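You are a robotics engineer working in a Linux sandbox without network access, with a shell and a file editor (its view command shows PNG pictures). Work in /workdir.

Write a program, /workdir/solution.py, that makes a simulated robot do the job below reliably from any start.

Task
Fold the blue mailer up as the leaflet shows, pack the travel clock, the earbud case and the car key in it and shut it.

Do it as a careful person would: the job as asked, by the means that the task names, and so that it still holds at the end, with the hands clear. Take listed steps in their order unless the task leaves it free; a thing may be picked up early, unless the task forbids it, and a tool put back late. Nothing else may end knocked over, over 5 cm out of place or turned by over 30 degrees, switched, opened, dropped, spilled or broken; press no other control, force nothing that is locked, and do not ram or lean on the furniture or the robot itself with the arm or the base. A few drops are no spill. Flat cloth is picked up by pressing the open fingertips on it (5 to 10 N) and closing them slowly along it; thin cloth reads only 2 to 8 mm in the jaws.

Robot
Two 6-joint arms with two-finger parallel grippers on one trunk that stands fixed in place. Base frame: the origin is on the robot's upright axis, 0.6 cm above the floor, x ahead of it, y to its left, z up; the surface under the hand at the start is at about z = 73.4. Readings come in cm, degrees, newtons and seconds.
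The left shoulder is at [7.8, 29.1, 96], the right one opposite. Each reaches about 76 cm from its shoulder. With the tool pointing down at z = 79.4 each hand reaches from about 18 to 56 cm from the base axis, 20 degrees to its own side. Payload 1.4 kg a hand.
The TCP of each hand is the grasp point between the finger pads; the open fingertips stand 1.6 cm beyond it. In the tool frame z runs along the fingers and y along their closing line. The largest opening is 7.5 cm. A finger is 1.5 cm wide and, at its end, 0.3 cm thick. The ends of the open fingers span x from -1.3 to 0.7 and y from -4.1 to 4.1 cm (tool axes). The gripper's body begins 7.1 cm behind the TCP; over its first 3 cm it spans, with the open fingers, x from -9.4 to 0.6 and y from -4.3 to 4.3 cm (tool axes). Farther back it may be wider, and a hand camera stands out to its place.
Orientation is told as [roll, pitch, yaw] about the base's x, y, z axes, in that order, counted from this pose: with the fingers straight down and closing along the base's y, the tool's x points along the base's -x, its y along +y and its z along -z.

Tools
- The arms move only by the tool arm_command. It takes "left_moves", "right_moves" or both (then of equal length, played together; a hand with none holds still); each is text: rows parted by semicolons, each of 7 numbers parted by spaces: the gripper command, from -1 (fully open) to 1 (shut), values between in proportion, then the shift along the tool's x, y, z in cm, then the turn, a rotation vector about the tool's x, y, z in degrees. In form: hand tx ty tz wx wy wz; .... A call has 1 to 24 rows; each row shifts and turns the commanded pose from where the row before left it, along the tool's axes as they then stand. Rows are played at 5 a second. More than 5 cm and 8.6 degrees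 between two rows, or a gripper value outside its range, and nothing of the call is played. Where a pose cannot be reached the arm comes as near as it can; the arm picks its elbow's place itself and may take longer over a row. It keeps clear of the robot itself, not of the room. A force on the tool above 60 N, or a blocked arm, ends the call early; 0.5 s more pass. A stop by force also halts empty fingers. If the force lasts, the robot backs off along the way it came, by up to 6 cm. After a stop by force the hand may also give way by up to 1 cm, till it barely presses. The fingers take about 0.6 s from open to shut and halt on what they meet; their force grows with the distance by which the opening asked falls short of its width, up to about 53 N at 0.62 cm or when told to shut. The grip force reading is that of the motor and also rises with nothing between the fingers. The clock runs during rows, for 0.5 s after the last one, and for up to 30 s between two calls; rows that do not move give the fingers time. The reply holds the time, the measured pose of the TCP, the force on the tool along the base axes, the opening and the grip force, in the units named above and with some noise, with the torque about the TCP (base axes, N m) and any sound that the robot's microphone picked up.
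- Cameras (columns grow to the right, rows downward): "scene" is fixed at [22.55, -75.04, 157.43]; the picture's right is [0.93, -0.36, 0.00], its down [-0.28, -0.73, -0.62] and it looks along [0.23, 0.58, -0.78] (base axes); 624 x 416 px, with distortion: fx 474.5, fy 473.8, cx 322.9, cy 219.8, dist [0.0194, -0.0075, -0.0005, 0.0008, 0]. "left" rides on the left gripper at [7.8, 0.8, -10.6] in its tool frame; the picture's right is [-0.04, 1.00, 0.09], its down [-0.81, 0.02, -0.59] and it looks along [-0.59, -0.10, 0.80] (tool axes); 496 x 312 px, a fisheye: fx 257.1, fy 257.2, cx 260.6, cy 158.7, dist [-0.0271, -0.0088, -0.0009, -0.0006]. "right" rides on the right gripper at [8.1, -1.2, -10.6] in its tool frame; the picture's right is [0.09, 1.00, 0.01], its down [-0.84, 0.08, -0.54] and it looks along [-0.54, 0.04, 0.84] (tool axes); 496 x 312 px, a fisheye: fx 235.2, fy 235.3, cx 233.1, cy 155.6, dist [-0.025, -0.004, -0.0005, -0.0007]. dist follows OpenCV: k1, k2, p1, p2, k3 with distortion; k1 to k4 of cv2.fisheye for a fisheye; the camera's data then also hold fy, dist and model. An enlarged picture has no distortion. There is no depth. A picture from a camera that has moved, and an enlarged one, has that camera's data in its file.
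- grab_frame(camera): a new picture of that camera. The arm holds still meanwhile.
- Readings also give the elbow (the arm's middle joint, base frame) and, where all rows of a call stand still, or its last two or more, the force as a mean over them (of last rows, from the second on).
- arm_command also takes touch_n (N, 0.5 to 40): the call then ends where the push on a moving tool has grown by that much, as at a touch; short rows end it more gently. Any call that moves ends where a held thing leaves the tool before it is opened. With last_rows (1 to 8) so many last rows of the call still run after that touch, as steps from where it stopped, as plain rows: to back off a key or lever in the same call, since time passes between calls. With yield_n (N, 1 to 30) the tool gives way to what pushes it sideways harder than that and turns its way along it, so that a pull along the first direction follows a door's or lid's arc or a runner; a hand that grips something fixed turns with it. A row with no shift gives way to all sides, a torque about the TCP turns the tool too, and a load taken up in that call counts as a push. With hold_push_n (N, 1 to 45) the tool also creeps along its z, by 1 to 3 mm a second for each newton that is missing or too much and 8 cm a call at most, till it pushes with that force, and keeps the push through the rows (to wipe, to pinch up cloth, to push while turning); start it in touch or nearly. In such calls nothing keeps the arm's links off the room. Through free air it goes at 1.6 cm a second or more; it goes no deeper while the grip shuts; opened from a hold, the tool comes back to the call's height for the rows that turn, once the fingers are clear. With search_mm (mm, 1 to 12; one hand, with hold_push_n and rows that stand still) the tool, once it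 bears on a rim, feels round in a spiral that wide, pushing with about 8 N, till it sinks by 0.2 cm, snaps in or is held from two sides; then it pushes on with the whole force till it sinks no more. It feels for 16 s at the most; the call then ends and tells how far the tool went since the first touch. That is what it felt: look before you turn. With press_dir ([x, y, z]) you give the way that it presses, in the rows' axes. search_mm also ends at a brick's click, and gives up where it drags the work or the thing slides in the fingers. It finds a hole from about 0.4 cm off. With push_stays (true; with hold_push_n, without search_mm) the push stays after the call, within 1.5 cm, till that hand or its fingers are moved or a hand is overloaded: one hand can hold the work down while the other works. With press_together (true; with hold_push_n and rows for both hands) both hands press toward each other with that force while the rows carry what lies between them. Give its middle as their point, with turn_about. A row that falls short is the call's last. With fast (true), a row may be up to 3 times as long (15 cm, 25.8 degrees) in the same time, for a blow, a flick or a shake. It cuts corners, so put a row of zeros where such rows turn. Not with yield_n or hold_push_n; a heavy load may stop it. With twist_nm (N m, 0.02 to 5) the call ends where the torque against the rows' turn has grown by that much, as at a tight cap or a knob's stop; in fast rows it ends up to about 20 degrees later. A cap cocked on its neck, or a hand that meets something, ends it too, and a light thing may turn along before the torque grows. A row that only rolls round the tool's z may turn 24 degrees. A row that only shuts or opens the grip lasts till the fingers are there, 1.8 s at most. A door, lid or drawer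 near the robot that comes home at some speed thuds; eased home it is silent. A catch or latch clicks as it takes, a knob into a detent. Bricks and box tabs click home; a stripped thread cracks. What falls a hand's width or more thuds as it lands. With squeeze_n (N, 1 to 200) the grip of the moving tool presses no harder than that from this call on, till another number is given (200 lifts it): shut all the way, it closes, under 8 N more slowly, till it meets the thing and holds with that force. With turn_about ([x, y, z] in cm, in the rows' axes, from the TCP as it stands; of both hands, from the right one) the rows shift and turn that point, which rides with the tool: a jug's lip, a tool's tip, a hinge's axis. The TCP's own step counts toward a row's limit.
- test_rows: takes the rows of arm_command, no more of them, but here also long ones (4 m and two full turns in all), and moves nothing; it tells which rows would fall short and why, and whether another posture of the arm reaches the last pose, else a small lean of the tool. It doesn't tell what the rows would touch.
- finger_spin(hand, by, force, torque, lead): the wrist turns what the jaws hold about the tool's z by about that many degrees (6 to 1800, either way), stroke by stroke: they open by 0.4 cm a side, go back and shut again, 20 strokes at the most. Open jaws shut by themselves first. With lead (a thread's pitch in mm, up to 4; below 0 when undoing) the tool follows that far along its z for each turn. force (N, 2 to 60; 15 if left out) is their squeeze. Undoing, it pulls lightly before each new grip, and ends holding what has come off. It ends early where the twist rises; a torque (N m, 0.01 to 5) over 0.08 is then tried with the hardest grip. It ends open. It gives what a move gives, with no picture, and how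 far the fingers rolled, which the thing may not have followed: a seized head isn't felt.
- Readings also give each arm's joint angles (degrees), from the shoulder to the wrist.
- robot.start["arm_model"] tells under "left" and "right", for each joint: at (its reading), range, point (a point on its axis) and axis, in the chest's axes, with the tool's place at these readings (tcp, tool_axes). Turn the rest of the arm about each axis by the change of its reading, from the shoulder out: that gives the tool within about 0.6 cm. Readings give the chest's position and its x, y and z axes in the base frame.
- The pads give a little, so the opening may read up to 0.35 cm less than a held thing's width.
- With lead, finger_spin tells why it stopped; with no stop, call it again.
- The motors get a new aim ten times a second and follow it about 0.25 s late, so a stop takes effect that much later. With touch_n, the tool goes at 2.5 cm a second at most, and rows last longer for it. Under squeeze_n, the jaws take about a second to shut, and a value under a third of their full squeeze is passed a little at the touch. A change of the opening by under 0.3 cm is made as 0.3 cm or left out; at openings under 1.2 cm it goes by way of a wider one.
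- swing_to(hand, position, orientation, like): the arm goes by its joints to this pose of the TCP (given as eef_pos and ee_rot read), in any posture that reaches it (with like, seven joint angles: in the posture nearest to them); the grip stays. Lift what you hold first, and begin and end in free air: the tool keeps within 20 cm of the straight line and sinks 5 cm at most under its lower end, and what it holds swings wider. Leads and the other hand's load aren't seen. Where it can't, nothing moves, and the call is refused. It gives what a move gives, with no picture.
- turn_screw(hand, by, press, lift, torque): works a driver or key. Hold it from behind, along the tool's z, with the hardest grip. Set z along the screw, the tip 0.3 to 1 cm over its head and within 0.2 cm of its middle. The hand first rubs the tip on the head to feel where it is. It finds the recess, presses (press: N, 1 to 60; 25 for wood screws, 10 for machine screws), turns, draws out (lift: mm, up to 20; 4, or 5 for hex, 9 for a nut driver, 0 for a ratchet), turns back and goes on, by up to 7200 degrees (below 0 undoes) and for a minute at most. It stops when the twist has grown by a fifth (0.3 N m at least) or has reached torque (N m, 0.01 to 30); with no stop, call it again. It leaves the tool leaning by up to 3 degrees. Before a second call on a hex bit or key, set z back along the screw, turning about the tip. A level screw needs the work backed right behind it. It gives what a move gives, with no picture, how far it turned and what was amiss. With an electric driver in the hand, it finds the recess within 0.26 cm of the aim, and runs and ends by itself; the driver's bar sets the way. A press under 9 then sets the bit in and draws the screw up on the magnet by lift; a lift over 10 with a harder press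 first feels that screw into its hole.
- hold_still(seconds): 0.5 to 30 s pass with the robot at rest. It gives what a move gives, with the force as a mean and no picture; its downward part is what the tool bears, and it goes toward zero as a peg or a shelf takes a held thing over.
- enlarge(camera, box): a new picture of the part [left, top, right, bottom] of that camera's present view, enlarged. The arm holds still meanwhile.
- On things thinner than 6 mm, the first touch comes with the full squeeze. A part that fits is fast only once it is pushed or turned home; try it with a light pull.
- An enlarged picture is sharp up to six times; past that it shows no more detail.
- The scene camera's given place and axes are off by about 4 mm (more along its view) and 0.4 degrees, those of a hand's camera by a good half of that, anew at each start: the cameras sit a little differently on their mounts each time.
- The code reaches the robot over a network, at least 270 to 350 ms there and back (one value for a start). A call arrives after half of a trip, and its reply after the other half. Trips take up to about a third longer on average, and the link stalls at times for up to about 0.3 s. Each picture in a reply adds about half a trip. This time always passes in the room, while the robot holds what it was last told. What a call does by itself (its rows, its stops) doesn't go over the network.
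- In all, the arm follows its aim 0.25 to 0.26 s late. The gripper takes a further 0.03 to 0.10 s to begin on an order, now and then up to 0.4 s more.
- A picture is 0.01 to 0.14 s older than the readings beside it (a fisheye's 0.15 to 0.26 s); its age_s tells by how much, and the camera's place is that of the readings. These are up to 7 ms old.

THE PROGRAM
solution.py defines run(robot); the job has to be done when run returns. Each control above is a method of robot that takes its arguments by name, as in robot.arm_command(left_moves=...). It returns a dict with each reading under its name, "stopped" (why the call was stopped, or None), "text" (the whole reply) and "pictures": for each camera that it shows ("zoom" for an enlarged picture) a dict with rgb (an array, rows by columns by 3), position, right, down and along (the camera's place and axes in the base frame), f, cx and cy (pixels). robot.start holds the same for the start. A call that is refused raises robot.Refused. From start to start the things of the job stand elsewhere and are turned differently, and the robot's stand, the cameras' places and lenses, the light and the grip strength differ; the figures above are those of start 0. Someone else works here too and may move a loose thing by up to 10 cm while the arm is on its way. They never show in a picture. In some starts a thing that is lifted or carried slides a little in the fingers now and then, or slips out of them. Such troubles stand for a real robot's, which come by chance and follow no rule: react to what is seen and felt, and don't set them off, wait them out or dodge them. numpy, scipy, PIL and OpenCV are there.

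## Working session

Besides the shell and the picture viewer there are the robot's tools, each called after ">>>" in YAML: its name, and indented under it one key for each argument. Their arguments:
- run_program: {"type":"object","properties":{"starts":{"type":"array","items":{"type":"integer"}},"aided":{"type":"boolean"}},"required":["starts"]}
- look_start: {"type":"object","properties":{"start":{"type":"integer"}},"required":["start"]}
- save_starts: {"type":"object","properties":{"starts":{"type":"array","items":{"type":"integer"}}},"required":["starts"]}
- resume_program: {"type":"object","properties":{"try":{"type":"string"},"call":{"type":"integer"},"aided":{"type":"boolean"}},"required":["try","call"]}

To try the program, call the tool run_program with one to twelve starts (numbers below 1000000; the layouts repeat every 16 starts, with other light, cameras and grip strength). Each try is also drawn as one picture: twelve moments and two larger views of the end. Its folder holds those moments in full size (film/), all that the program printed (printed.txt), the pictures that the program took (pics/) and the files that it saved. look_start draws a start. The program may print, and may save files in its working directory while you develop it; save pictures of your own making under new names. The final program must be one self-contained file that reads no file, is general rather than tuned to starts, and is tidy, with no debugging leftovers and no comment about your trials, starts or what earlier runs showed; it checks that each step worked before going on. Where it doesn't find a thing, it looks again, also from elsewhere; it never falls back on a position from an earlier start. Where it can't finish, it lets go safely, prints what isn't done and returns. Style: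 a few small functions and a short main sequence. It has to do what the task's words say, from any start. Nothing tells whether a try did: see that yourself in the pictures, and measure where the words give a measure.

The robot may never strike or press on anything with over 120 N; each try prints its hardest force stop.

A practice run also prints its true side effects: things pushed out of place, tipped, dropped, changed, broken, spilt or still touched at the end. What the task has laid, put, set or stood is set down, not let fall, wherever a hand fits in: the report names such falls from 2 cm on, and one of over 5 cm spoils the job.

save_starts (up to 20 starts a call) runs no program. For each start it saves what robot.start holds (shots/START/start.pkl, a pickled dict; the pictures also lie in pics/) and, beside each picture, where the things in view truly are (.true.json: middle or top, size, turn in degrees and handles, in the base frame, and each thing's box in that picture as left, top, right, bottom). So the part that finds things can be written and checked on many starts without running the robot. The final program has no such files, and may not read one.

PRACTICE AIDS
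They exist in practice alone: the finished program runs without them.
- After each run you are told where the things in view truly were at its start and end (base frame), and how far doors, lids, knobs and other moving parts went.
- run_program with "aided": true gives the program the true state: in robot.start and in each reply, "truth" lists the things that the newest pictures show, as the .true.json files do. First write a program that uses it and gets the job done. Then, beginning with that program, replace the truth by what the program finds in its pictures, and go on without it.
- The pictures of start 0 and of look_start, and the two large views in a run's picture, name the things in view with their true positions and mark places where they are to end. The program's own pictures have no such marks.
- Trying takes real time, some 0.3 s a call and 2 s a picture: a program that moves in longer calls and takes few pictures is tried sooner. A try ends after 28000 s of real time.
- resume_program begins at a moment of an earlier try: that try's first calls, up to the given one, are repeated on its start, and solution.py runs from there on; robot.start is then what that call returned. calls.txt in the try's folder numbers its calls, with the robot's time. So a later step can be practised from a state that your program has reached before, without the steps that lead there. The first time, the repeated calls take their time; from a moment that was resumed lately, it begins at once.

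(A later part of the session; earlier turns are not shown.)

View /workdir/pics/all0.png

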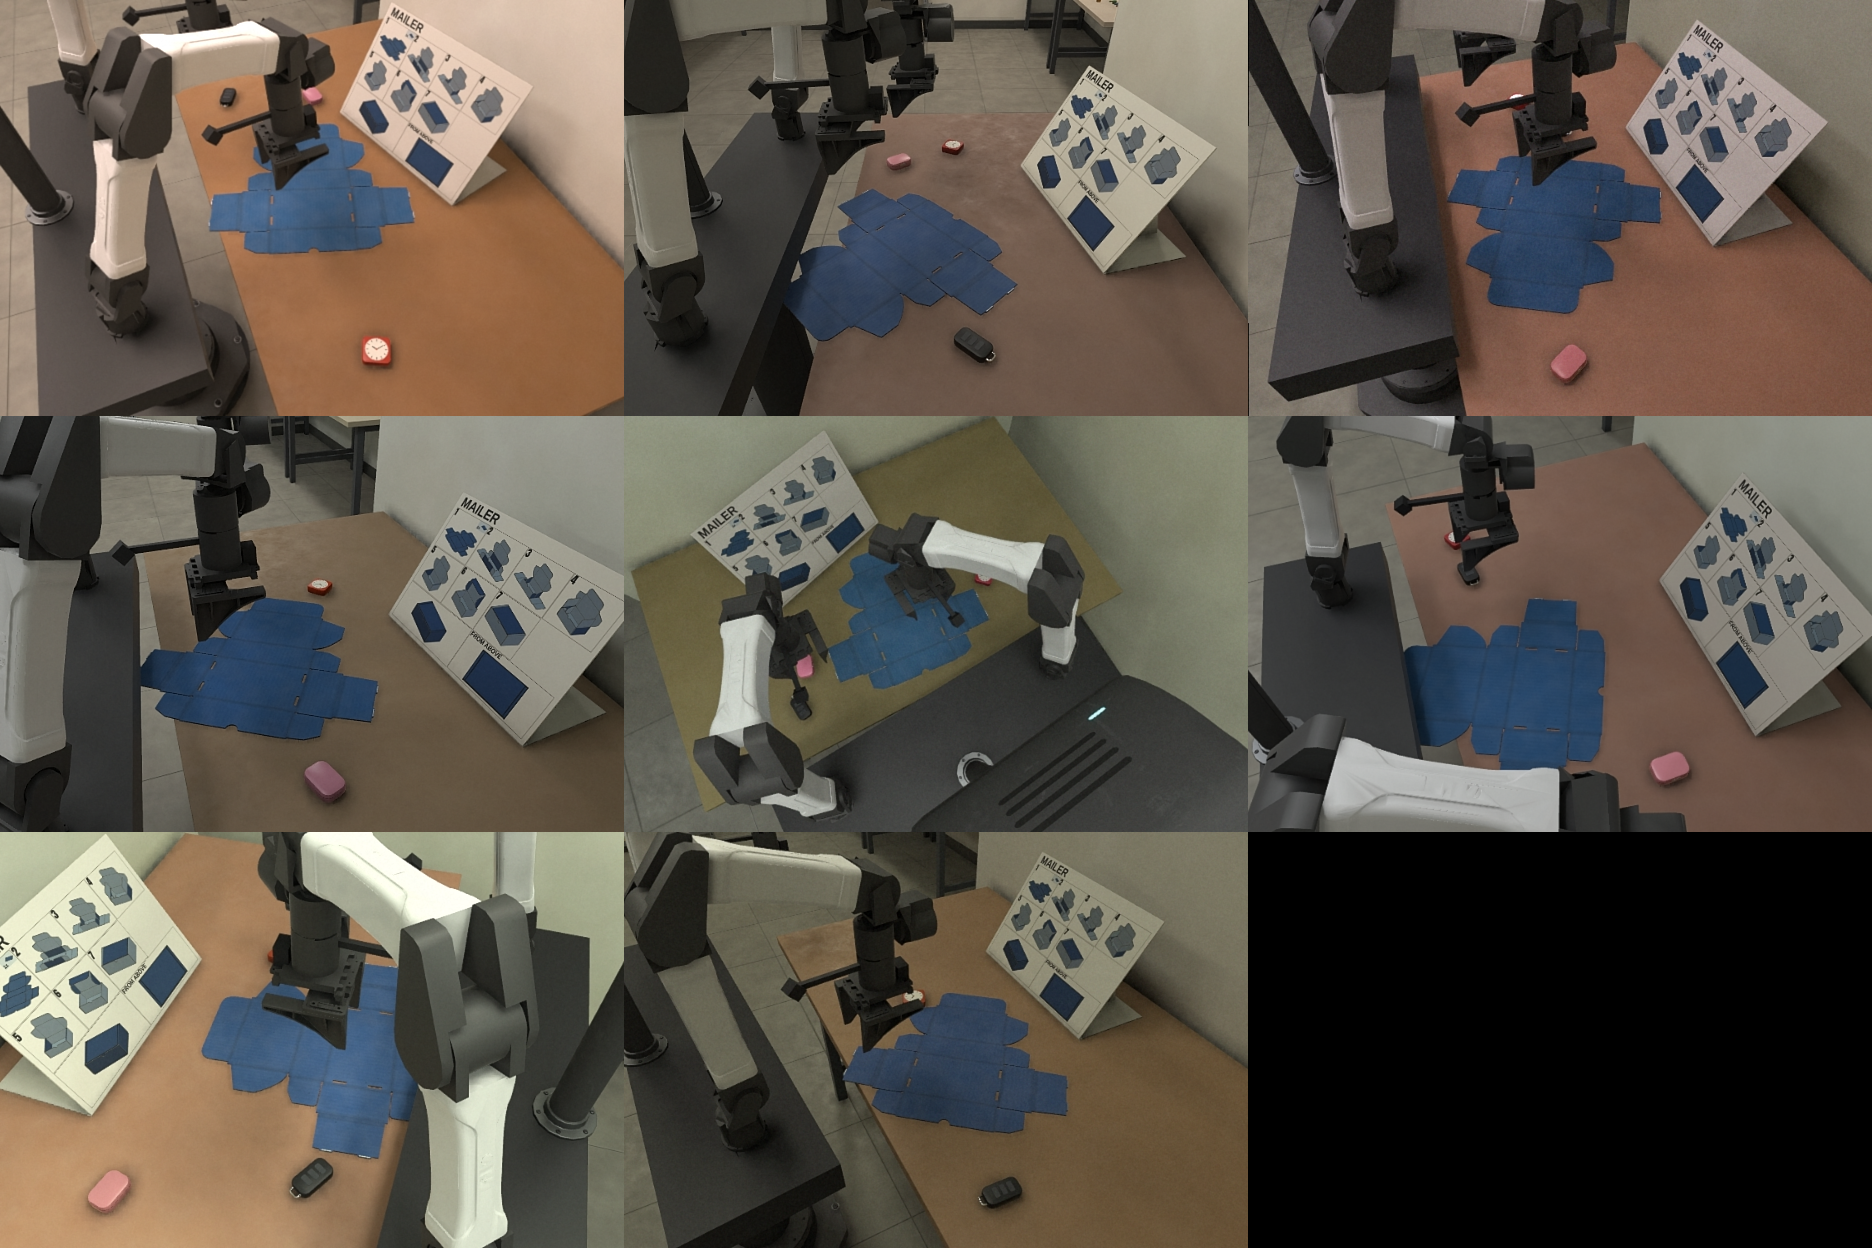

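View /workdir/pics/all1.png

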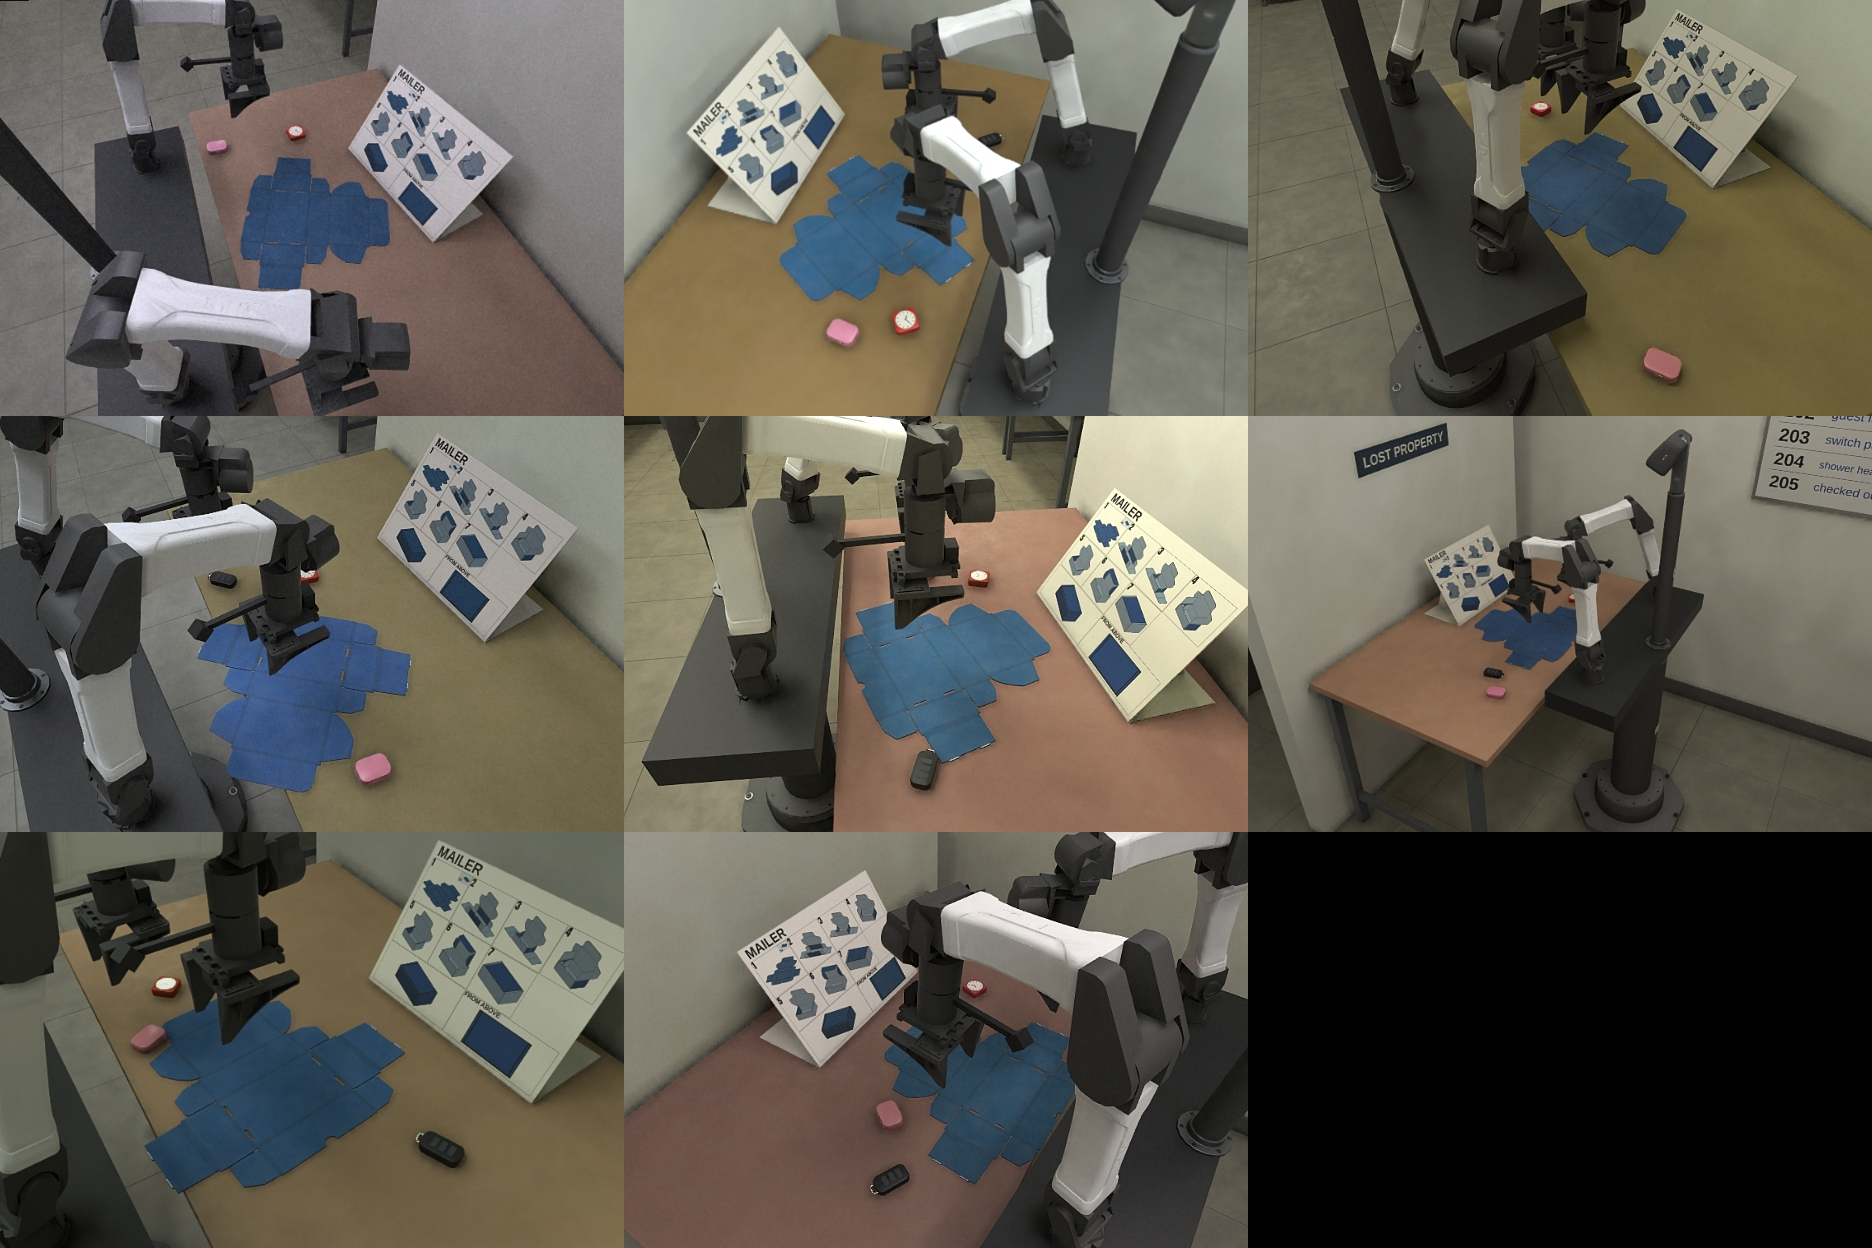

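```bash
cd /workdir && cat > /tmp/t.py <<'E'
import json,pickle
for i in range(16):
    T={}
    for c in ['scene','left','right']:
        for t in json.load(open(f'shots/{i}/pics/000_{c}.true.json'))['things']: T[t['name']]=t
    d=pickle.load(open(f'shots/{i}/start.pkl','rb'))
    print(i,'L',d['left_eef_pos'],d['left_ee_rot'],'R',d['right_eef_pos'],d['right_ee_rot'],'chest',d['chest position'],'cam',d['pictures']['scene']['position'],d['pictures']['scene']['f'],d['pictures']['left']['f'],d['pictures']['right']['f'])
    for n,t in T.items():
        if 'moves' not in t: print('    ',n,t.get('centre',t.get('top')),t['size'],t['yaw'],t.get('foot_top_z'))
    print('    ',[(n[12:],t['now']) for n,t in T.items() if 'moves' in t])
E
python3 /tmp/t.py; python3 -c "import mujoco" ; python3 -c "import matplotlib"; python3 -c "import cv2,scipy,numpy; print(cv2.__version__,scipy.__version__,numpy.__version__)"; which gcc g++ cc
cat > solution.py <<'E'
def run(robot):
    robot.enlarge(camera="scene", box=[370,70,624,340])
    robot.enlarge(camera="scene", box=[400,80,530,170])
    robot.enlarge(camera="scene", box=[490,130,624,230])
    robot.enlarge(camera="scene", box=[400,130,540,240])
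    robot.enlarge(camera="scene", box=[130,170,390,340])
    r=robot.enlarge(camera="scene", box=[270,230,390,330])
    robot.enlarge(camera="scene", box=[100,60,300,240])
    print(r.get("truth"))
    print(dir(robot))
E
```

```text
0 L [30.05, 14.83, 99.96] [0.2, -0.3, -0.3] R [36.6, -14.78, 94.72] [0.4, -0.1, 0.3] chest [0.0, -0.01, 95.99] cam [ 22.55 -75.04 157.43] 474.5 257.1 235.2
     blue mailer [46.4, -9.7, 73.6] [19.6, 11.8, 0.3] -19.0 [73.4, 73.7]
     travel clock [44.8, -46.6, 74.3] [5.1, 5.1, 1.8] -26.0 [73.4, 75.2]
     blue mailer inside [46.5, -9.3, 73.7] [15.2, 9.1] -19.0 None
     earbud case [61.3, 28.1, 74.4] [4.4, 6.1, 1.9] 6.0 [73.4, 75.4]
     car key [39.0, 36.4, 74.3] [3.6, 7.5, 1.7] -29.0 [73.4, 75.1]
     [('left front ear', -0.0), ('front wall', 0.0), ('left outer wall', -0.0), ('left wall top', -0.0), ('left inner wall', 0.0), ('left back ear', 0.0), ('back wall', -0.0), ('right front ear', -0.0), ('left lid wing', 0.0), ('right outer wall', -0.0), ('right wall top', 0.0)]
1 L [33.98, 25.57, 96.03] [0.4, 0.4, -0.2] R [26.18, -7.48, 101.76] [0.4, 0.1, 0.3] chest [0.02, -0.01, 96.0] cam [ 43.03 -70.54 138.46] 439.6 223.3 222.8
     blue mailer [38.7, 1.2, 74.9] [19.6, 11.8, 0.3] 134.0 [74.7, 75.0]
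     travel clock [47.5, 41.3, 75.7] [5.2, 5.2, 1.9] -116.0 [74.7, 76.6]
     blue mailer inside [38.4, 0.9, 75.0] [15.2, 9.1] 134.0 None
     earbud case [32.5, 33.0, 75.9] [4.5, 6.3, 2.2] -58.0 [74.7, 77.0]
     car key [49.3, -26.0, 75.6] [3.6, 7.5, 1.7] 49.0 [74.7, 76.4]
     [('right front ear', -0.0), ('right inner wall', 0.0), ('right wall top', 0.0), ('right outer wall', -0.0), ('lid', -0.0), ('back wall', -0.0), ('right lid wing', 0.0), ('right back ear', 0.0), ('tuck flap', -0.0), ('front wall', 0.0), ('left lid wing', 0.0)]
2 L [26.84, 5.35, 99.67] [-0.1, -0.2, -0.3] R [33.21, -21.3, 95.72] [0.4, -0.1, 0.2] chest [0.01, -0.01, 96.0] cam [ 21.98 -78.97 144.89] 458.5 237.3 239.6
     blue mailer [41.0, -8.5, 74.6] [19.6, 11.8, 0.3] 156.0 [74.4, 74.7]
     travel clock [41.0, 29.2, 75.3] [5.2, 5.2, 1.8] 43.0 [74.4, 76.3]
     blue mailer inside [40.8, -8.8, 74.7] [15.2, 9.1] 156.0 None
     earbud case [32.4, -47.2, 75.4] [4.1, 5.8, 2.0] -59.0 [74.4, 76.4]
     car key [48.2, 14.0, 75.3] [3.6, 7.5, 1.7] 43.0 [74.4, 76.1]
     [('lid', -0.0), ('back wall', -0.0), ('right lid wing', 0.0), ('tuck flap', -0.0), ('right back ear', 0.0), ('left lid wing', 0.0), ('right front ear', -0.0), ('right inner wall', 0.0), ('right wall top', 0.0), ('left back ear', 0.0), ('right outer wall', -0.0)]
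3 L [32.42, 22.38, 98.92] [0.3, 0.3, -0.3] R [27.15, -2.99, 95.5] [0.5, 0.0, 0.2] chest [0.01, -0.01, 96.0] cam [ 26.56 -67.24 137.74] 499.1 254.6 249.3
     blue mailer [35.9, 3.2, 74.3] [19.6, 11.8, 0.3] -28.0 [74.2, 74.5]
     travel clock [57.9, 32.2, 75.0] [4.8, 4.8, 1.7] 135.0 [74.2, 75.9]
     blue mailer inside [36.1, 3.6, 74.5] [15.2, 9.1] -28.0 None
     earbud case [42.0, -22.6, 75.2] [4.4, 6.2, 2.1] 22.0 [74.2, 76.3]
     car key [37.5, 34.1, 75.0] [3.6, 7.5, 1.7] -110.0 [74.2, 75.9]
     [('front wall', 0.0), ('left front ear', -0.0), ('left lid wing', 0.0), ('left outer wall', -0.0), ('left back ear', 0.0), ('left wall top', -0.0), ('right front ear', -0.0), ('lid', -0.0), ('back wall', -0.0), ('left inner wall', -0.0), ('right outer wall', -0.0)]
4 L [33.96, 20.17, 95.78] [-0.1, -0.2, -0.3] R [31.93, -9.74, 95.83] [0.6, -0.1, 0.2] chest [-0.0, 0.01, 96.01] cam [  7.19   4.68 174.61] 362.9 241.2 238.6
     blue mailer [35.0, -4.7, 74.8] [19.6, 11.8, 0.3] -98.0 [74.6, 74.9]
     travel clock [38.6, -32.9, 75.5] [4.9, 4.9, 1.8] 42.0 [74.6, 76.5]
     blue mailer inside [35.4, -4.7, 74.9] [15.2, 9.1] -98.0 None
     earbud case [41.7, 24.9, 75.7] [4.4, 6.3, 2.1] -108.0 [74.6, 76.7]
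     car key [32.5, 30.9, 75.5] [3.6, 7.5, 1.7] 95.0 [74.6, 76.3]
     [('left inner wall', 0.0), ('right outer wall', -0.0), ('front wall', 0.0), ('right front ear', -0.0), ('left wall top', 0.0), ('right wall top', 0.0), ('left outer wall', -0.0), ('back wall', -0.0), ('right back ear', 0.0), ('left front ear', -0.0), ('right inner wall', 0.0)]
5 L [31.8, 23.48, 96.0] [-0.2, -0.3, -0.3] R [30.07, -39.39, 95.88] [-0.5, 0.2, -0.3] chest [-0.01, 0.0, 96.01] cam [ 26.77 -55.   168.67] 564.3 247.7 240.3
     blue mailer [40.4, 3.4, 74.9] [19.6, 11.8, 0.3] 67.0 [74.7, 75.0]
     travel clock [33.0, 50.4, 75.6] [5.0, 5.0, 1.7] -67.0 [74.7, 76.4]
     blue mailer inside [40.1, 3.5, 75.0] [15.2, 9.1] 67.0 None
     earbud case [56.9, -20.5, 75.8] [4.6, 6.5, 2.1] -88.0 [74.7, 76.8]
     car key [33.3, 37.8, 75.6] [3.6, 7.5, 1.7] 10.0 [74.7, 76.4]
     [('right lid wing', 0.0), ('right back ear', 0.0), ('lid', -0.0), ('right wall top', 0.0), ('right outer wall', -0.0), ('right inner wall', 0.0), ('back wall', -0.0), ('tuck flap', -0.0), ('left inner wall', 0.0), ('right front ear', -0.0), ('left lid wing', 0.0)]
6 L [26.78, 5.12, 100.75] [-0.4, 0.2, -0.3] R [33.37, -21.07, 95.38] [0.3, -0.2, 0.3] chest [0.0, -0.02, 95.99] cam [ 14.93  54.27 153.07] 563.2 239.4 254.4
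     blue mailer [27.8, -13.5, 74.3] [19.6, 11.8, 0.3] -83.0 [74.2, 74.5]
     travel clock [50.8, -32.3, 75.2] [4.9, 4.9, 1.9] 165.0 [74.2, 76.1]
     blue mailer inside [28.2, -13.4, 74.5] [15.2, 9.1] -83.0 None
     earbud case [56.5, 26.9, 75.3] [4.3, 6.0, 2.1] -12.0 [74.2, 76.3]
     car key [28.6, 15.7, 75.0] [3.6, 7.5, 1.7] 151.0 [74.2, 75.9]
     [('right back ear', 0.0), ('right outer wall', -0.0), ('right wall top', 0.0), ('back wall', -0.0), ('right inner wall', 0.0), ('right lid wing', 0.0), ('right front ear', -0.0), ('left inner wall', 0.0), ('lid', -0.0), ('left wall top', 0.0), ('front wall', 0.0)]
7 L [31.28, 35.71, 95.62] [0.3, 0.4, 0.3] R [27.69, -28.13, 95.94] [0.3, -0.1, 0.3] chest [-0.0, 0.01, 96.0] cam [  7.21 -84.4  146.85] 469.9 236.1 245.8
     blue mailer [46.9, -29.9, 74.8] [19.6, 11.8, 0.3] -45.0 [74.7, 75.0]
     travel clock [53.5, -2.4, 75.6] [5.6, 5.6, 1.8] 61.0 [74.7, 76.5]
     blue mailer inside [47.2, -29.6, 75.0] [15.2, 9.1] -45.0 None
     earbud case [51.2, 7.0, 75.8] [4.7, 6.6, 2.1] 103.0 [74.7, 76.8]
     car key [37.8, -56.0, 75.5] [3.6, 7.5, 1.7] -100.0 [74.7, 76.4]
     [('left front ear', -0.0), ('left wall top', -0.0), ('left outer wall', -0.0), ('left inner wall', 0.0), ('front wall', 0.0), ('left back ear', 0.0), ('back wall', -0.0), ('right front ear', -0.0), ('left lid wing', 0.0), ('right outer wall', -0.0), ('lid', -0.0)]
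8 L [31.9, 31.09, 99.46] [0.2, -0.3, -0.4] R [30.19, -38.97, 97.12] [-0.5, 0.1, -0.3] chest [0.0, -0.01, 95.99] cam [ 25.34 -52.12 164.76] 379.8 252.1 258.4
     blue mailer [40.1, 9.6, 73.5] [19.6, 11.8, 0.3] -112.0 [73.4, 73.7]
     travel clock [52.6, 41.3, 74.2] [5.6, 5.6, 1.7] -87.0 [73.4, 75.1]
     blue mailer inside [40.5, 9.4, 73.7] [15.2, 9.1] -112.0 None
     earbud case [25.8, 42.6, 74.5] [4.7, 6.6, 2.2] -94.0 [73.4, 75.5]
     car key [44.0, -30.2, 74.2] [3.6, 7.5, 1.7] -148.0 [73.4, 75.1]
     [('left front ear', -0.0), ('left wall top', 0.0), ('left inner wall', 0.0), ('left outer wall', -0.0), ('front wall', 0.0), ('left back ear', 0.0), ('right inner wall', 0.0), ('right front ear', -0.0), ('back wall', -0.0), ('right wall top', 0.0), ('right outer wall', -0.0)]
9 L [26.32, 7.29, 98.16] [-0.3, -0.1, -0.2] R [34.87, -18.52, 95.68] [0.4, -0.2, 0.2] chest [-0.01, 0.0, 96.01] cam [ 10.08  73.34 185.93] 570.0 238.0 242.0
     blue mailer [45.7, -8.9, 74.5] [19.6, 11.8, 0.3] -32.0 [74.4, 74.7]
     travel clock [33.7, 18.9, 75.3] [5.2, 5.2, 1.8] 125.0 [74.4, 76.2]
     blue mailer inside [45.9, -8.6, 74.7] [15.2, 9.1] -32.0 None
     earbud case [45.5, 25.3, 75.5] [4.5, 6.4, 2.2] 83.0 [74.4, 76.6]
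     car key [28.8, -40.8, 75.2] [3.6, 7.5, 1.7] -50.0 [74.4, 76.1]
     [('front wall', 0.0), ('left front ear', -0.0), ('left inner wall', 0.0), ('left wall top', 0.0), ('left outer wall', -0.0), ('right front ear', -0.0), ('left back ear', 0.0), ('right outer wall', -0.0), ('left lid wing', 0.0), ('back wall', -0.0), ('right wall top', 0.0)]
10 L [32.42, 8.02, 94.93] [-0.5, 0.0, -0.3] R [28.16, -17.94, 101.4] [0.3, 0.0, 0.3] chest [-0.02, 0.0, 96.0] cam [-10.92 -80.53 147.83] 462.4 232.4 242.9
     blue mailer [33.4, -5.0, 73.8] [19.6, 11.8, 0.3] -154.0 [73.6, 73.9]
     travel clock [43.1, 26.6, 74.6] [4.8, 4.8, 1.9] -70.0 [73.6, 75.5]
     blue mailer inside [33.6, -5.3, 73.9] [15.2, 9.1] -154.0 None
     earbud case [24.6, -55.1, 74.6] [4.4, 6.2, 2.0] -145.0 [73.6, 75.7]
     car key [26.9, 30.9, 74.5] [3.6, 7.5, 1.7] -154.0 [73.6, 75.3]
     [('front wall', 0.0), ('left front ear', -0.0), ('left outer wall', -0.0), ('left wall top', 0.0), ('right front ear', -0.0), ('right back ear', 0.0), ('left inner wall', 0.0), ('right lid wing', 0.0), ('right outer wall', -0.0), ('back wall', -0.0), ('right wall top', -0.0)]
11 L [32.58, 7.85, 94.34] [0.0, -0.4, -0.3] R [33.77, -20.42, 94.33] [0.5, -0.1, 0.3] chest [-0.0, -0.0, 96.0] cam [ 18.8  -64.31 156.53] 463.0 257.9 237.9
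     blue mailer [45.9, -11.2, 73.2] [19.6, 11.8, 0.3] 137.0 [73.0, 73.3]
     travel clock [58.8, 10.3, 73.9] [5.4, 5.4, 1.8] -103.0 [73.0, 74.8]
     blue mailer inside [45.7, -11.5, 73.3] [15.2, 9.1] 137.0 None
     earbud case [44.0, -40.5, 74.1] [4.5, 6.4, 2.1] 80.0 [73.0, 75.2]
     car key [39.7, 19.7, 73.9] [3.6, 7.5, 1.7] -140.0 [73.0, 74.7]
     [('lid', -0.0), ('right inner wall', -0.0), ('back wall', -0.0), ('right wall top', -0.0), ('right lid wing', -0.0), ('right outer wall', -0.0), ('right back ear', -0.0), ('right front ear', -0.0), ('tuck flap', -0.0), ('left lid wing', 0.0), ('left back ear', 0.0)]
12 L [32.45, 7.36, 94.89] [0.2, 0.3, -0.3] R [29.71, -26.05, 97.92] [0.2, -0.2, 0.1] chest [-0.0, 0.01, 96.0] cam [ 29.69 -85.4  143.03] 471.3 229.0 254.1
     blue mailer [32.7, -16.3, 73.8] [19.6, 11.8, 0.3] -70.0 [73.7, 74.0]
     travel clock [51.1, 13.7, 74.6] [5.2, 5.2, 1.9] 74.0 [73.7, 75.6]
     blue mailer inside [33.1, -16.1, 74.0] [15.2, 9.1] -70.0 None
     earbud case [36.9, 17.1, 74.7] [4.7, 6.6, 2.1] 121.0 [73.7, 75.8]
     car key [32.8, -40.6, 74.5] [3.6, 7.5, 1.7] 161.0 [73.7, 75.4]
     [('left inner wall', 0.0), ('left wall top', 0.0), ('left back ear', 0.0), ('left outer wall', -0.0), ('right front ear', -0.0), ('right outer wall', -0.0), ('left lid wing', 0.0), ('front wall', 0.0), ('right wall top', 0.0), ('right inner wall', 0.0), ('left front ear', -0.0)]
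13 L [31.77, 23.5, 98.98] [0.0, -0.2, -0.3] R [26.89, -5.41, 95.98] [0.1, -0.5, 0.2] chest [-0.01, -0.01, 96.01] cam [-55.51 162.82 198.52] 564.3 247.2 241.7
     blue mailer [40.8, 1.5, 75.0] [19.6, 11.8, 0.3] -86.0 [74.8, 75.1]
     travel clock [44.5, -29.0, 75.7] [4.9, 4.9, 1.8] -151.0 [74.8, 76.6]
     blue mailer inside [41.2, 1.6, 75.1] [15.2, 9.1] -86.0 None
     earbud case [36.4, 42.0, 75.8] [4.5, 6.4, 2.0] 107.0 [74.8, 76.8]
     car key [43.4, 33.3, 75.7] [3.6, 7.5, 1.7] -76.0 [74.8, 76.5]
     [('right front ear', -0.0), ('front wall', 0.0), ('left inner wall', 0.0), ('right outer wall', -0.0), ('left wall top', 0.0), ('left front ear', -0.0), ('right wall top', 0.0), ('left outer wall', -0.0), ('right inner wall', 0.0), ('left back ear', 0.0), ('right back ear', 0.0)]
14 L [27.16, 3.62, 94.83] [0.0, -0.3, -0.2] R [33.5, -20.92, 98.48] [0.4, -0.2, 0.2] chest [0.02, -0.01, 95.99] cam [ 13.46 -73.44 144.99] 564.3 255.8 231.5
     blue mailer [45.1, -18.6, 73.7] [19.6, 11.8, 0.3] 5.0 [73.5, 73.8]
     travel clock [40.4, 19.6, 74.4] [4.8, 4.8, 1.7] 134.0 [73.5, 75.3]
     blue mailer inside [45.0, -18.2, 73.8] [15.2, 9.1] 5.0 None
     earbud case [31.4, 6.6, 74.5] [4.4, 6.2, 2.0] 115.0 [73.5, 75.5]
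     car key [58.4, -41.1, 74.4] [3.6, 7.5, 1.7] -160.0 [73.5, 75.2]
     [('left lid wing', 0.0), ('left outer wall', -0.0), ('left wall top', -0.0), ('left front ear', -0.0), ('left back ear', 0.0), ('left inner wall', -0.0), ('tuck flap', -0.0), ('lid', -0.0), ('front wall', 0.0), ('back wall', -0.0), ('right lid wing', 0.0)]
15 L [31.83, 23.1, 100.24] [-0.2, 0.4, -0.2] R [26.83, -5.52, 98.38] [-0.1, -0.3, 0.4] chest [-0.01, -0.02, 95.99] cam [  8.34  60.58 151.29] 441.3 230.1 252.9
     blue mailer [30.6, 3.0, 73.8] [19.6, 11.8, 0.3] -88.0 [73.7, 74.0]
     travel clock [55.2, -21.8, 74.6] [5.2, 5.2, 1.8] -13.0 [73.7, 75.5]
     blue mailer inside [31.0, 3.0, 74.0] [15.2, 9.1] -88.0 None
     earbud case [46.9, 23.8, 74.7] [4.4, 6.2, 2.1] -118.0 [73.7, 75.7]
     car key [37.6, 34.8, 74.5] [3.6, 7.5, 1.7] 159.0 [73.7, 75.4]
     [('right front ear', -0.0), ('right outer wall', -0.0), ('front wall', 0.0), ('right wall top', 0.0), ('left inner wall', 0.0), ('left wall top', 0.0), ('left outer wall', -0.0), ('right inner wall', 0.0), ('right back ear', 0.0), ('left back ear', 0.0), ('back wall', -0.0)]
4.12.0 1.16.1 2.3.5Traceback (most recent call last):
  File "<string>", line 1, in <module>
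    import matplotlib
ModuleNotFoundError: No module named 'matplotlib'
which: no gcc in (/usr/local/sbin:/usr/local/bin:/usr/sbin:/usr/bin:/sbin:/bin)
which: no g++ in (/usr/local/sbin:/usr/local/bin:/usr/sbin:/usr/bin:/sbin:/bin)
which: no cc in (/usr/local/sbin:/usr/local/bin:/usr/sbin:/usr/bin:/sbin:/bin)
```

>>> run_program:
  starts: [3]
  aided: true

```text
start 3: the program ran to its end; ended at 4 s after 7 calls; force stops 0; side effects: none; picture: runs/002_start3/film.png
truly, at the start (base frame, cm): blue mailer middle [35.9, 3.2, 74.3], turned -28.0 degrees; travel clock middle [57.9, 32.2, 75.0], turned 135.0 degrees; blue mailer inside top [36.1, 3.6, 74.5], turned -28.0 degrees; earbud case middle [42.0, -22.6, 75.2], turned 22.0 degrees; car key middle [37.5, 34.1, 75.0], turned -110.0 degrees; blue mailer front wall middle [31.7, -4.7, 74.3], turned to 0.0 degrees (shut 90.0, open 0.0); blue mailer left front ear middle [21.0, 1.1, 74.3], turned to -0.0 degrees (shut 90.0, open 0.0); blue mailer left lid wing middle [34.8, 24.3, 74.3], turned to 0.0 degrees (shut 90.0, open 0.0); blue mailer left outer wall middle [24.5, 9.4, 74.3], turned to -0.0 degrees (shut 90.0, open 0.0); blue mailer left back ear middle [29.5, 16.8, 74.3], turned to 0.0 degrees (shut 90.0, open 0.0); blue mailer left wall top middle [21.4, 11.0, 74.3], turned to -0.0 degrees (shut 90.0, open 0.0); blue mailer right front ear middle [42.4, -10.4, 74.3], turned to -0.0 degrees (shut 90.0, open 0.0); blue mailer lid middle [44.5, 19.0, 74.3], turned to -0.0 degrees (shut 90.0, open 0.0); blue mailer back wall middle [40.2, 11.2, 74.3], turned to -0.0 degrees (shut 90.0, open 0.0); blue mailer left inner wall middle [18.4, 12.7, 74.3], turned to -0.0 degrees (shut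 90.0, open 0.0); blue mailer right outer wall middle [47.4, -3.0, 74.3], turned to -0.0 degrees (shut 90.0, open 0.0)
truly, at the end (base frame, cm): blue mailer middle [35.9, 3.2, 74.3], turned -28.0 degrees; travel clock middle [57.9, 32.2, 75.0], turned 135.0 degrees; blue mailer inside top [36.1, 3.6, 74.5], turned -28.0 degrees; earbud case middle [42.0, -22.6, 75.2], turned 22.0 degrees; car key middle [37.5, 34.1, 75.0], turned -110.0 degrees; blue mailer front wall middle [31.7, -4.7, 74.3], turned to 0.0 degrees (shut 90.0, open 0.0); blue mailer left front ear middle [21.0, 1.1, 74.3], turned to -0.0 degrees (shut 90.0, open 0.0); blue mailer left lid wing middle [34.8, 24.3, 74.3], turned to 0.0 degrees (shut 90.0, open 0.0); blue mailer left outer wall middle [24.5, 9.4, 74.3], turned to -0.0 degrees (shut 90.0, open 0.0); blue mailer left back ear middle [29.5, 16.8, 74.3], turned to 0.0 degrees (shut 90.0, open 0.0); blue mailer left wall top middle [21.4, 11.0, 74.3], turned to -0.0 degrees (shut 90.0, open 0.0); blue mailer right front ear middle [42.4, -10.4, 74.3], turned to -0.0 degrees (shut 90.0, open 0.0); blue mailer lid middle [44.5, 19.0, 74.3], turned to -0.0 degrees (shut 90.0, open 0.0); blue mailer back wall middle [40.2, 11.2, 74.3], turned to -0.0 degrees (shut 90.0, open 0.0); blue mailer left inner wall middle [18.4, 12.7, 74.3], turned to -0.0 degrees (shut 90.0, open 0.0); blue mailer right outer wall middle [47.4, -3.0, 74.3], turned to -0.0 degrees (shut 90.0, open 0.0)
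truly, parts that move: blue mailer front wall turns from 90 (shut) to 0 (open) degrees: 0 at the start, 0 to 0 on the way, 0 at the end; blue mailer left front ear turns from 90 (shut) to 0 (open) degrees: -0 at the start, -0 to -0 on the way, -0 at the end; blue mailer left lid wing turns from 90 (shut) to 0 (open) degrees: 0 at the start, 0 to 0 on the way, 0 at the end; blue mailer left outer wall turns from 90 (shut) to 0 (open) degrees: -0 at the start, -0 to -0 on the way, -0 at the end; blue mailer left back ear turns from 90 (shut) to 0 (open) degrees: 0 at the start, 0 to 0 on the way, 0 at the end; blue mailer left wall top turns from 90 (shut) to 0 (open) degrees: -0 at the start, -0 to -0 on the way, -0 at the end; blue mailer right front ear turns from 90 (shut) to 0 (open) degrees: -0 at the start, -0 to -0 on the way, -0 at the end; blue mailer lid turns from 90 (shut) to 0 (open) degrees: -0 at the start, -0 to -0 on the way, -0 at the end
 0.0, 'shut_open': [90.0, 0.0]}, {'name': 'blue mailer left front ear', 'centre': [21.0, 1.1, 74.3], 'handles': [[19.4, 2.4, 74.3]], 'moves': 'turns', 'axis': [0.47, 0.88, 0.0], 'pivot': [23.3, -0.3, 74.3], 'now': -0.0, 'shut_open': [90.0, 0.0]}, {'name': 'blue mailer left lid wing', 'centre': [34.8, 24.3, 74.3], 'handles': [[33.4, 26.4, 74.3]], 'moves': 'turns', 'axis': [0.47, 0.88, 0.0], 'pivot': [36.7, 23.0, 74.3], 'now': 0.0, 'shut_open': [90.0, 0.0]}, {'name': 'blue mailer left outer wall', 'centre': [24.5, 9.4, 74.3], 'moves': 'turns', 'axis': [0.47, 0.88, 0.0], 'pivot': [27.3, 7.9, 74.3], 'now': -0.0, 'shut_open': [90.0, 0.0]}, {'name': 'blue mailer left back ear', 'centre': [29.5, 16.8, 74.3], 'handles': [[27.5, 17.4, 74.3]], 'moves': 'turns', 'axis': [0.47, 0.88, 0.0], 'pivot': [31.9, 15.7, 74.3], 'now': 0.0,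 'shut_open': [90.0, 0.0]}, {'name': 'blue mailer left wall top', 'centre': [21.4, 11.0, 74.3], 'moves': 'turns', 'axis': [0.47, 0.88, 0.0], 'pivot': [21.7, 10.9, 74.3], 'now': -0.0, 'shut_open': [90.0, 0.0]}, {'name': 'blue mailer right front ear', 'centre': [42.4, -10.4, 74.3], 'handles': [[44.4, -11.0, 74.3]], 'moves': 'turns', 'axis': [-0.47, -0.88, 0.0], 'pivot': [40.0, -9.3, 74.3], 'now': -0.0, 'shut_open': [90.0, 0.0]}, {'name': 'blue mailer lid', 'centre': [44.5, 19.0, 74.3], 'moves': 'turns', 'axis': [0.88, -0.47, 0.0], 'pivot': [41.7, 14.0, 74.3], 'now': -0.0, 'shut_open': [90.0, 0.0]}, {'name': 'blue mailer back wall', 'centre': [40.2, 11.2, 74.3], 'moves': 'turns', 'axis': [0.88, -0.47, 0.0], 'pivot': [38.7, 8.4, 74.3], 'now': -0.0, 'shut_open': [90.0, 0.0]}, {'name': 'blue mailer left inner wall', 'centre': [18.4, 12.7, 74.3], 'handles': [[16.4, 13.8, 74.3]], 'moves': 'turns', 'axis': [0.47, 0.88, 0.0], 'pivot': [21.1, 11.2, 74.3], 'now': -0.0, 'shut_open': [90.0, 0.0]}, {'name': 'blue mailer right outer wall', 'centre': [47.4, -3.0, 74.3], 'moves': 'turns', 'axis': [-0.47, -0.88, 0.0], 'pivot': [44.6, -1.5, 74.3], 'now': -0.0, 'shut_open': [90.0, 0.0]}]
['Refused', '__class__', '__copy__', '__deepcopy__', '__delattr__', '__dict__', '__dir__', '__doc__', '__eq__', '__firstlineno__', '__format__', '__ge__', '__getattr__', '__getattribute__', '__getstate__', '__gt__', '__hash__', '__init__', '__init_subclass__', '__le__', '__lt__', '__module__', '__ne__', '__new__', '__reduce__', '__reduce_ex__', '__repr__', '__setattr__', '__sizeof__', '__static_attributes__', '__str__', '__subclasshook__', '__weakref__', '_answer', '_n', 'start']
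```

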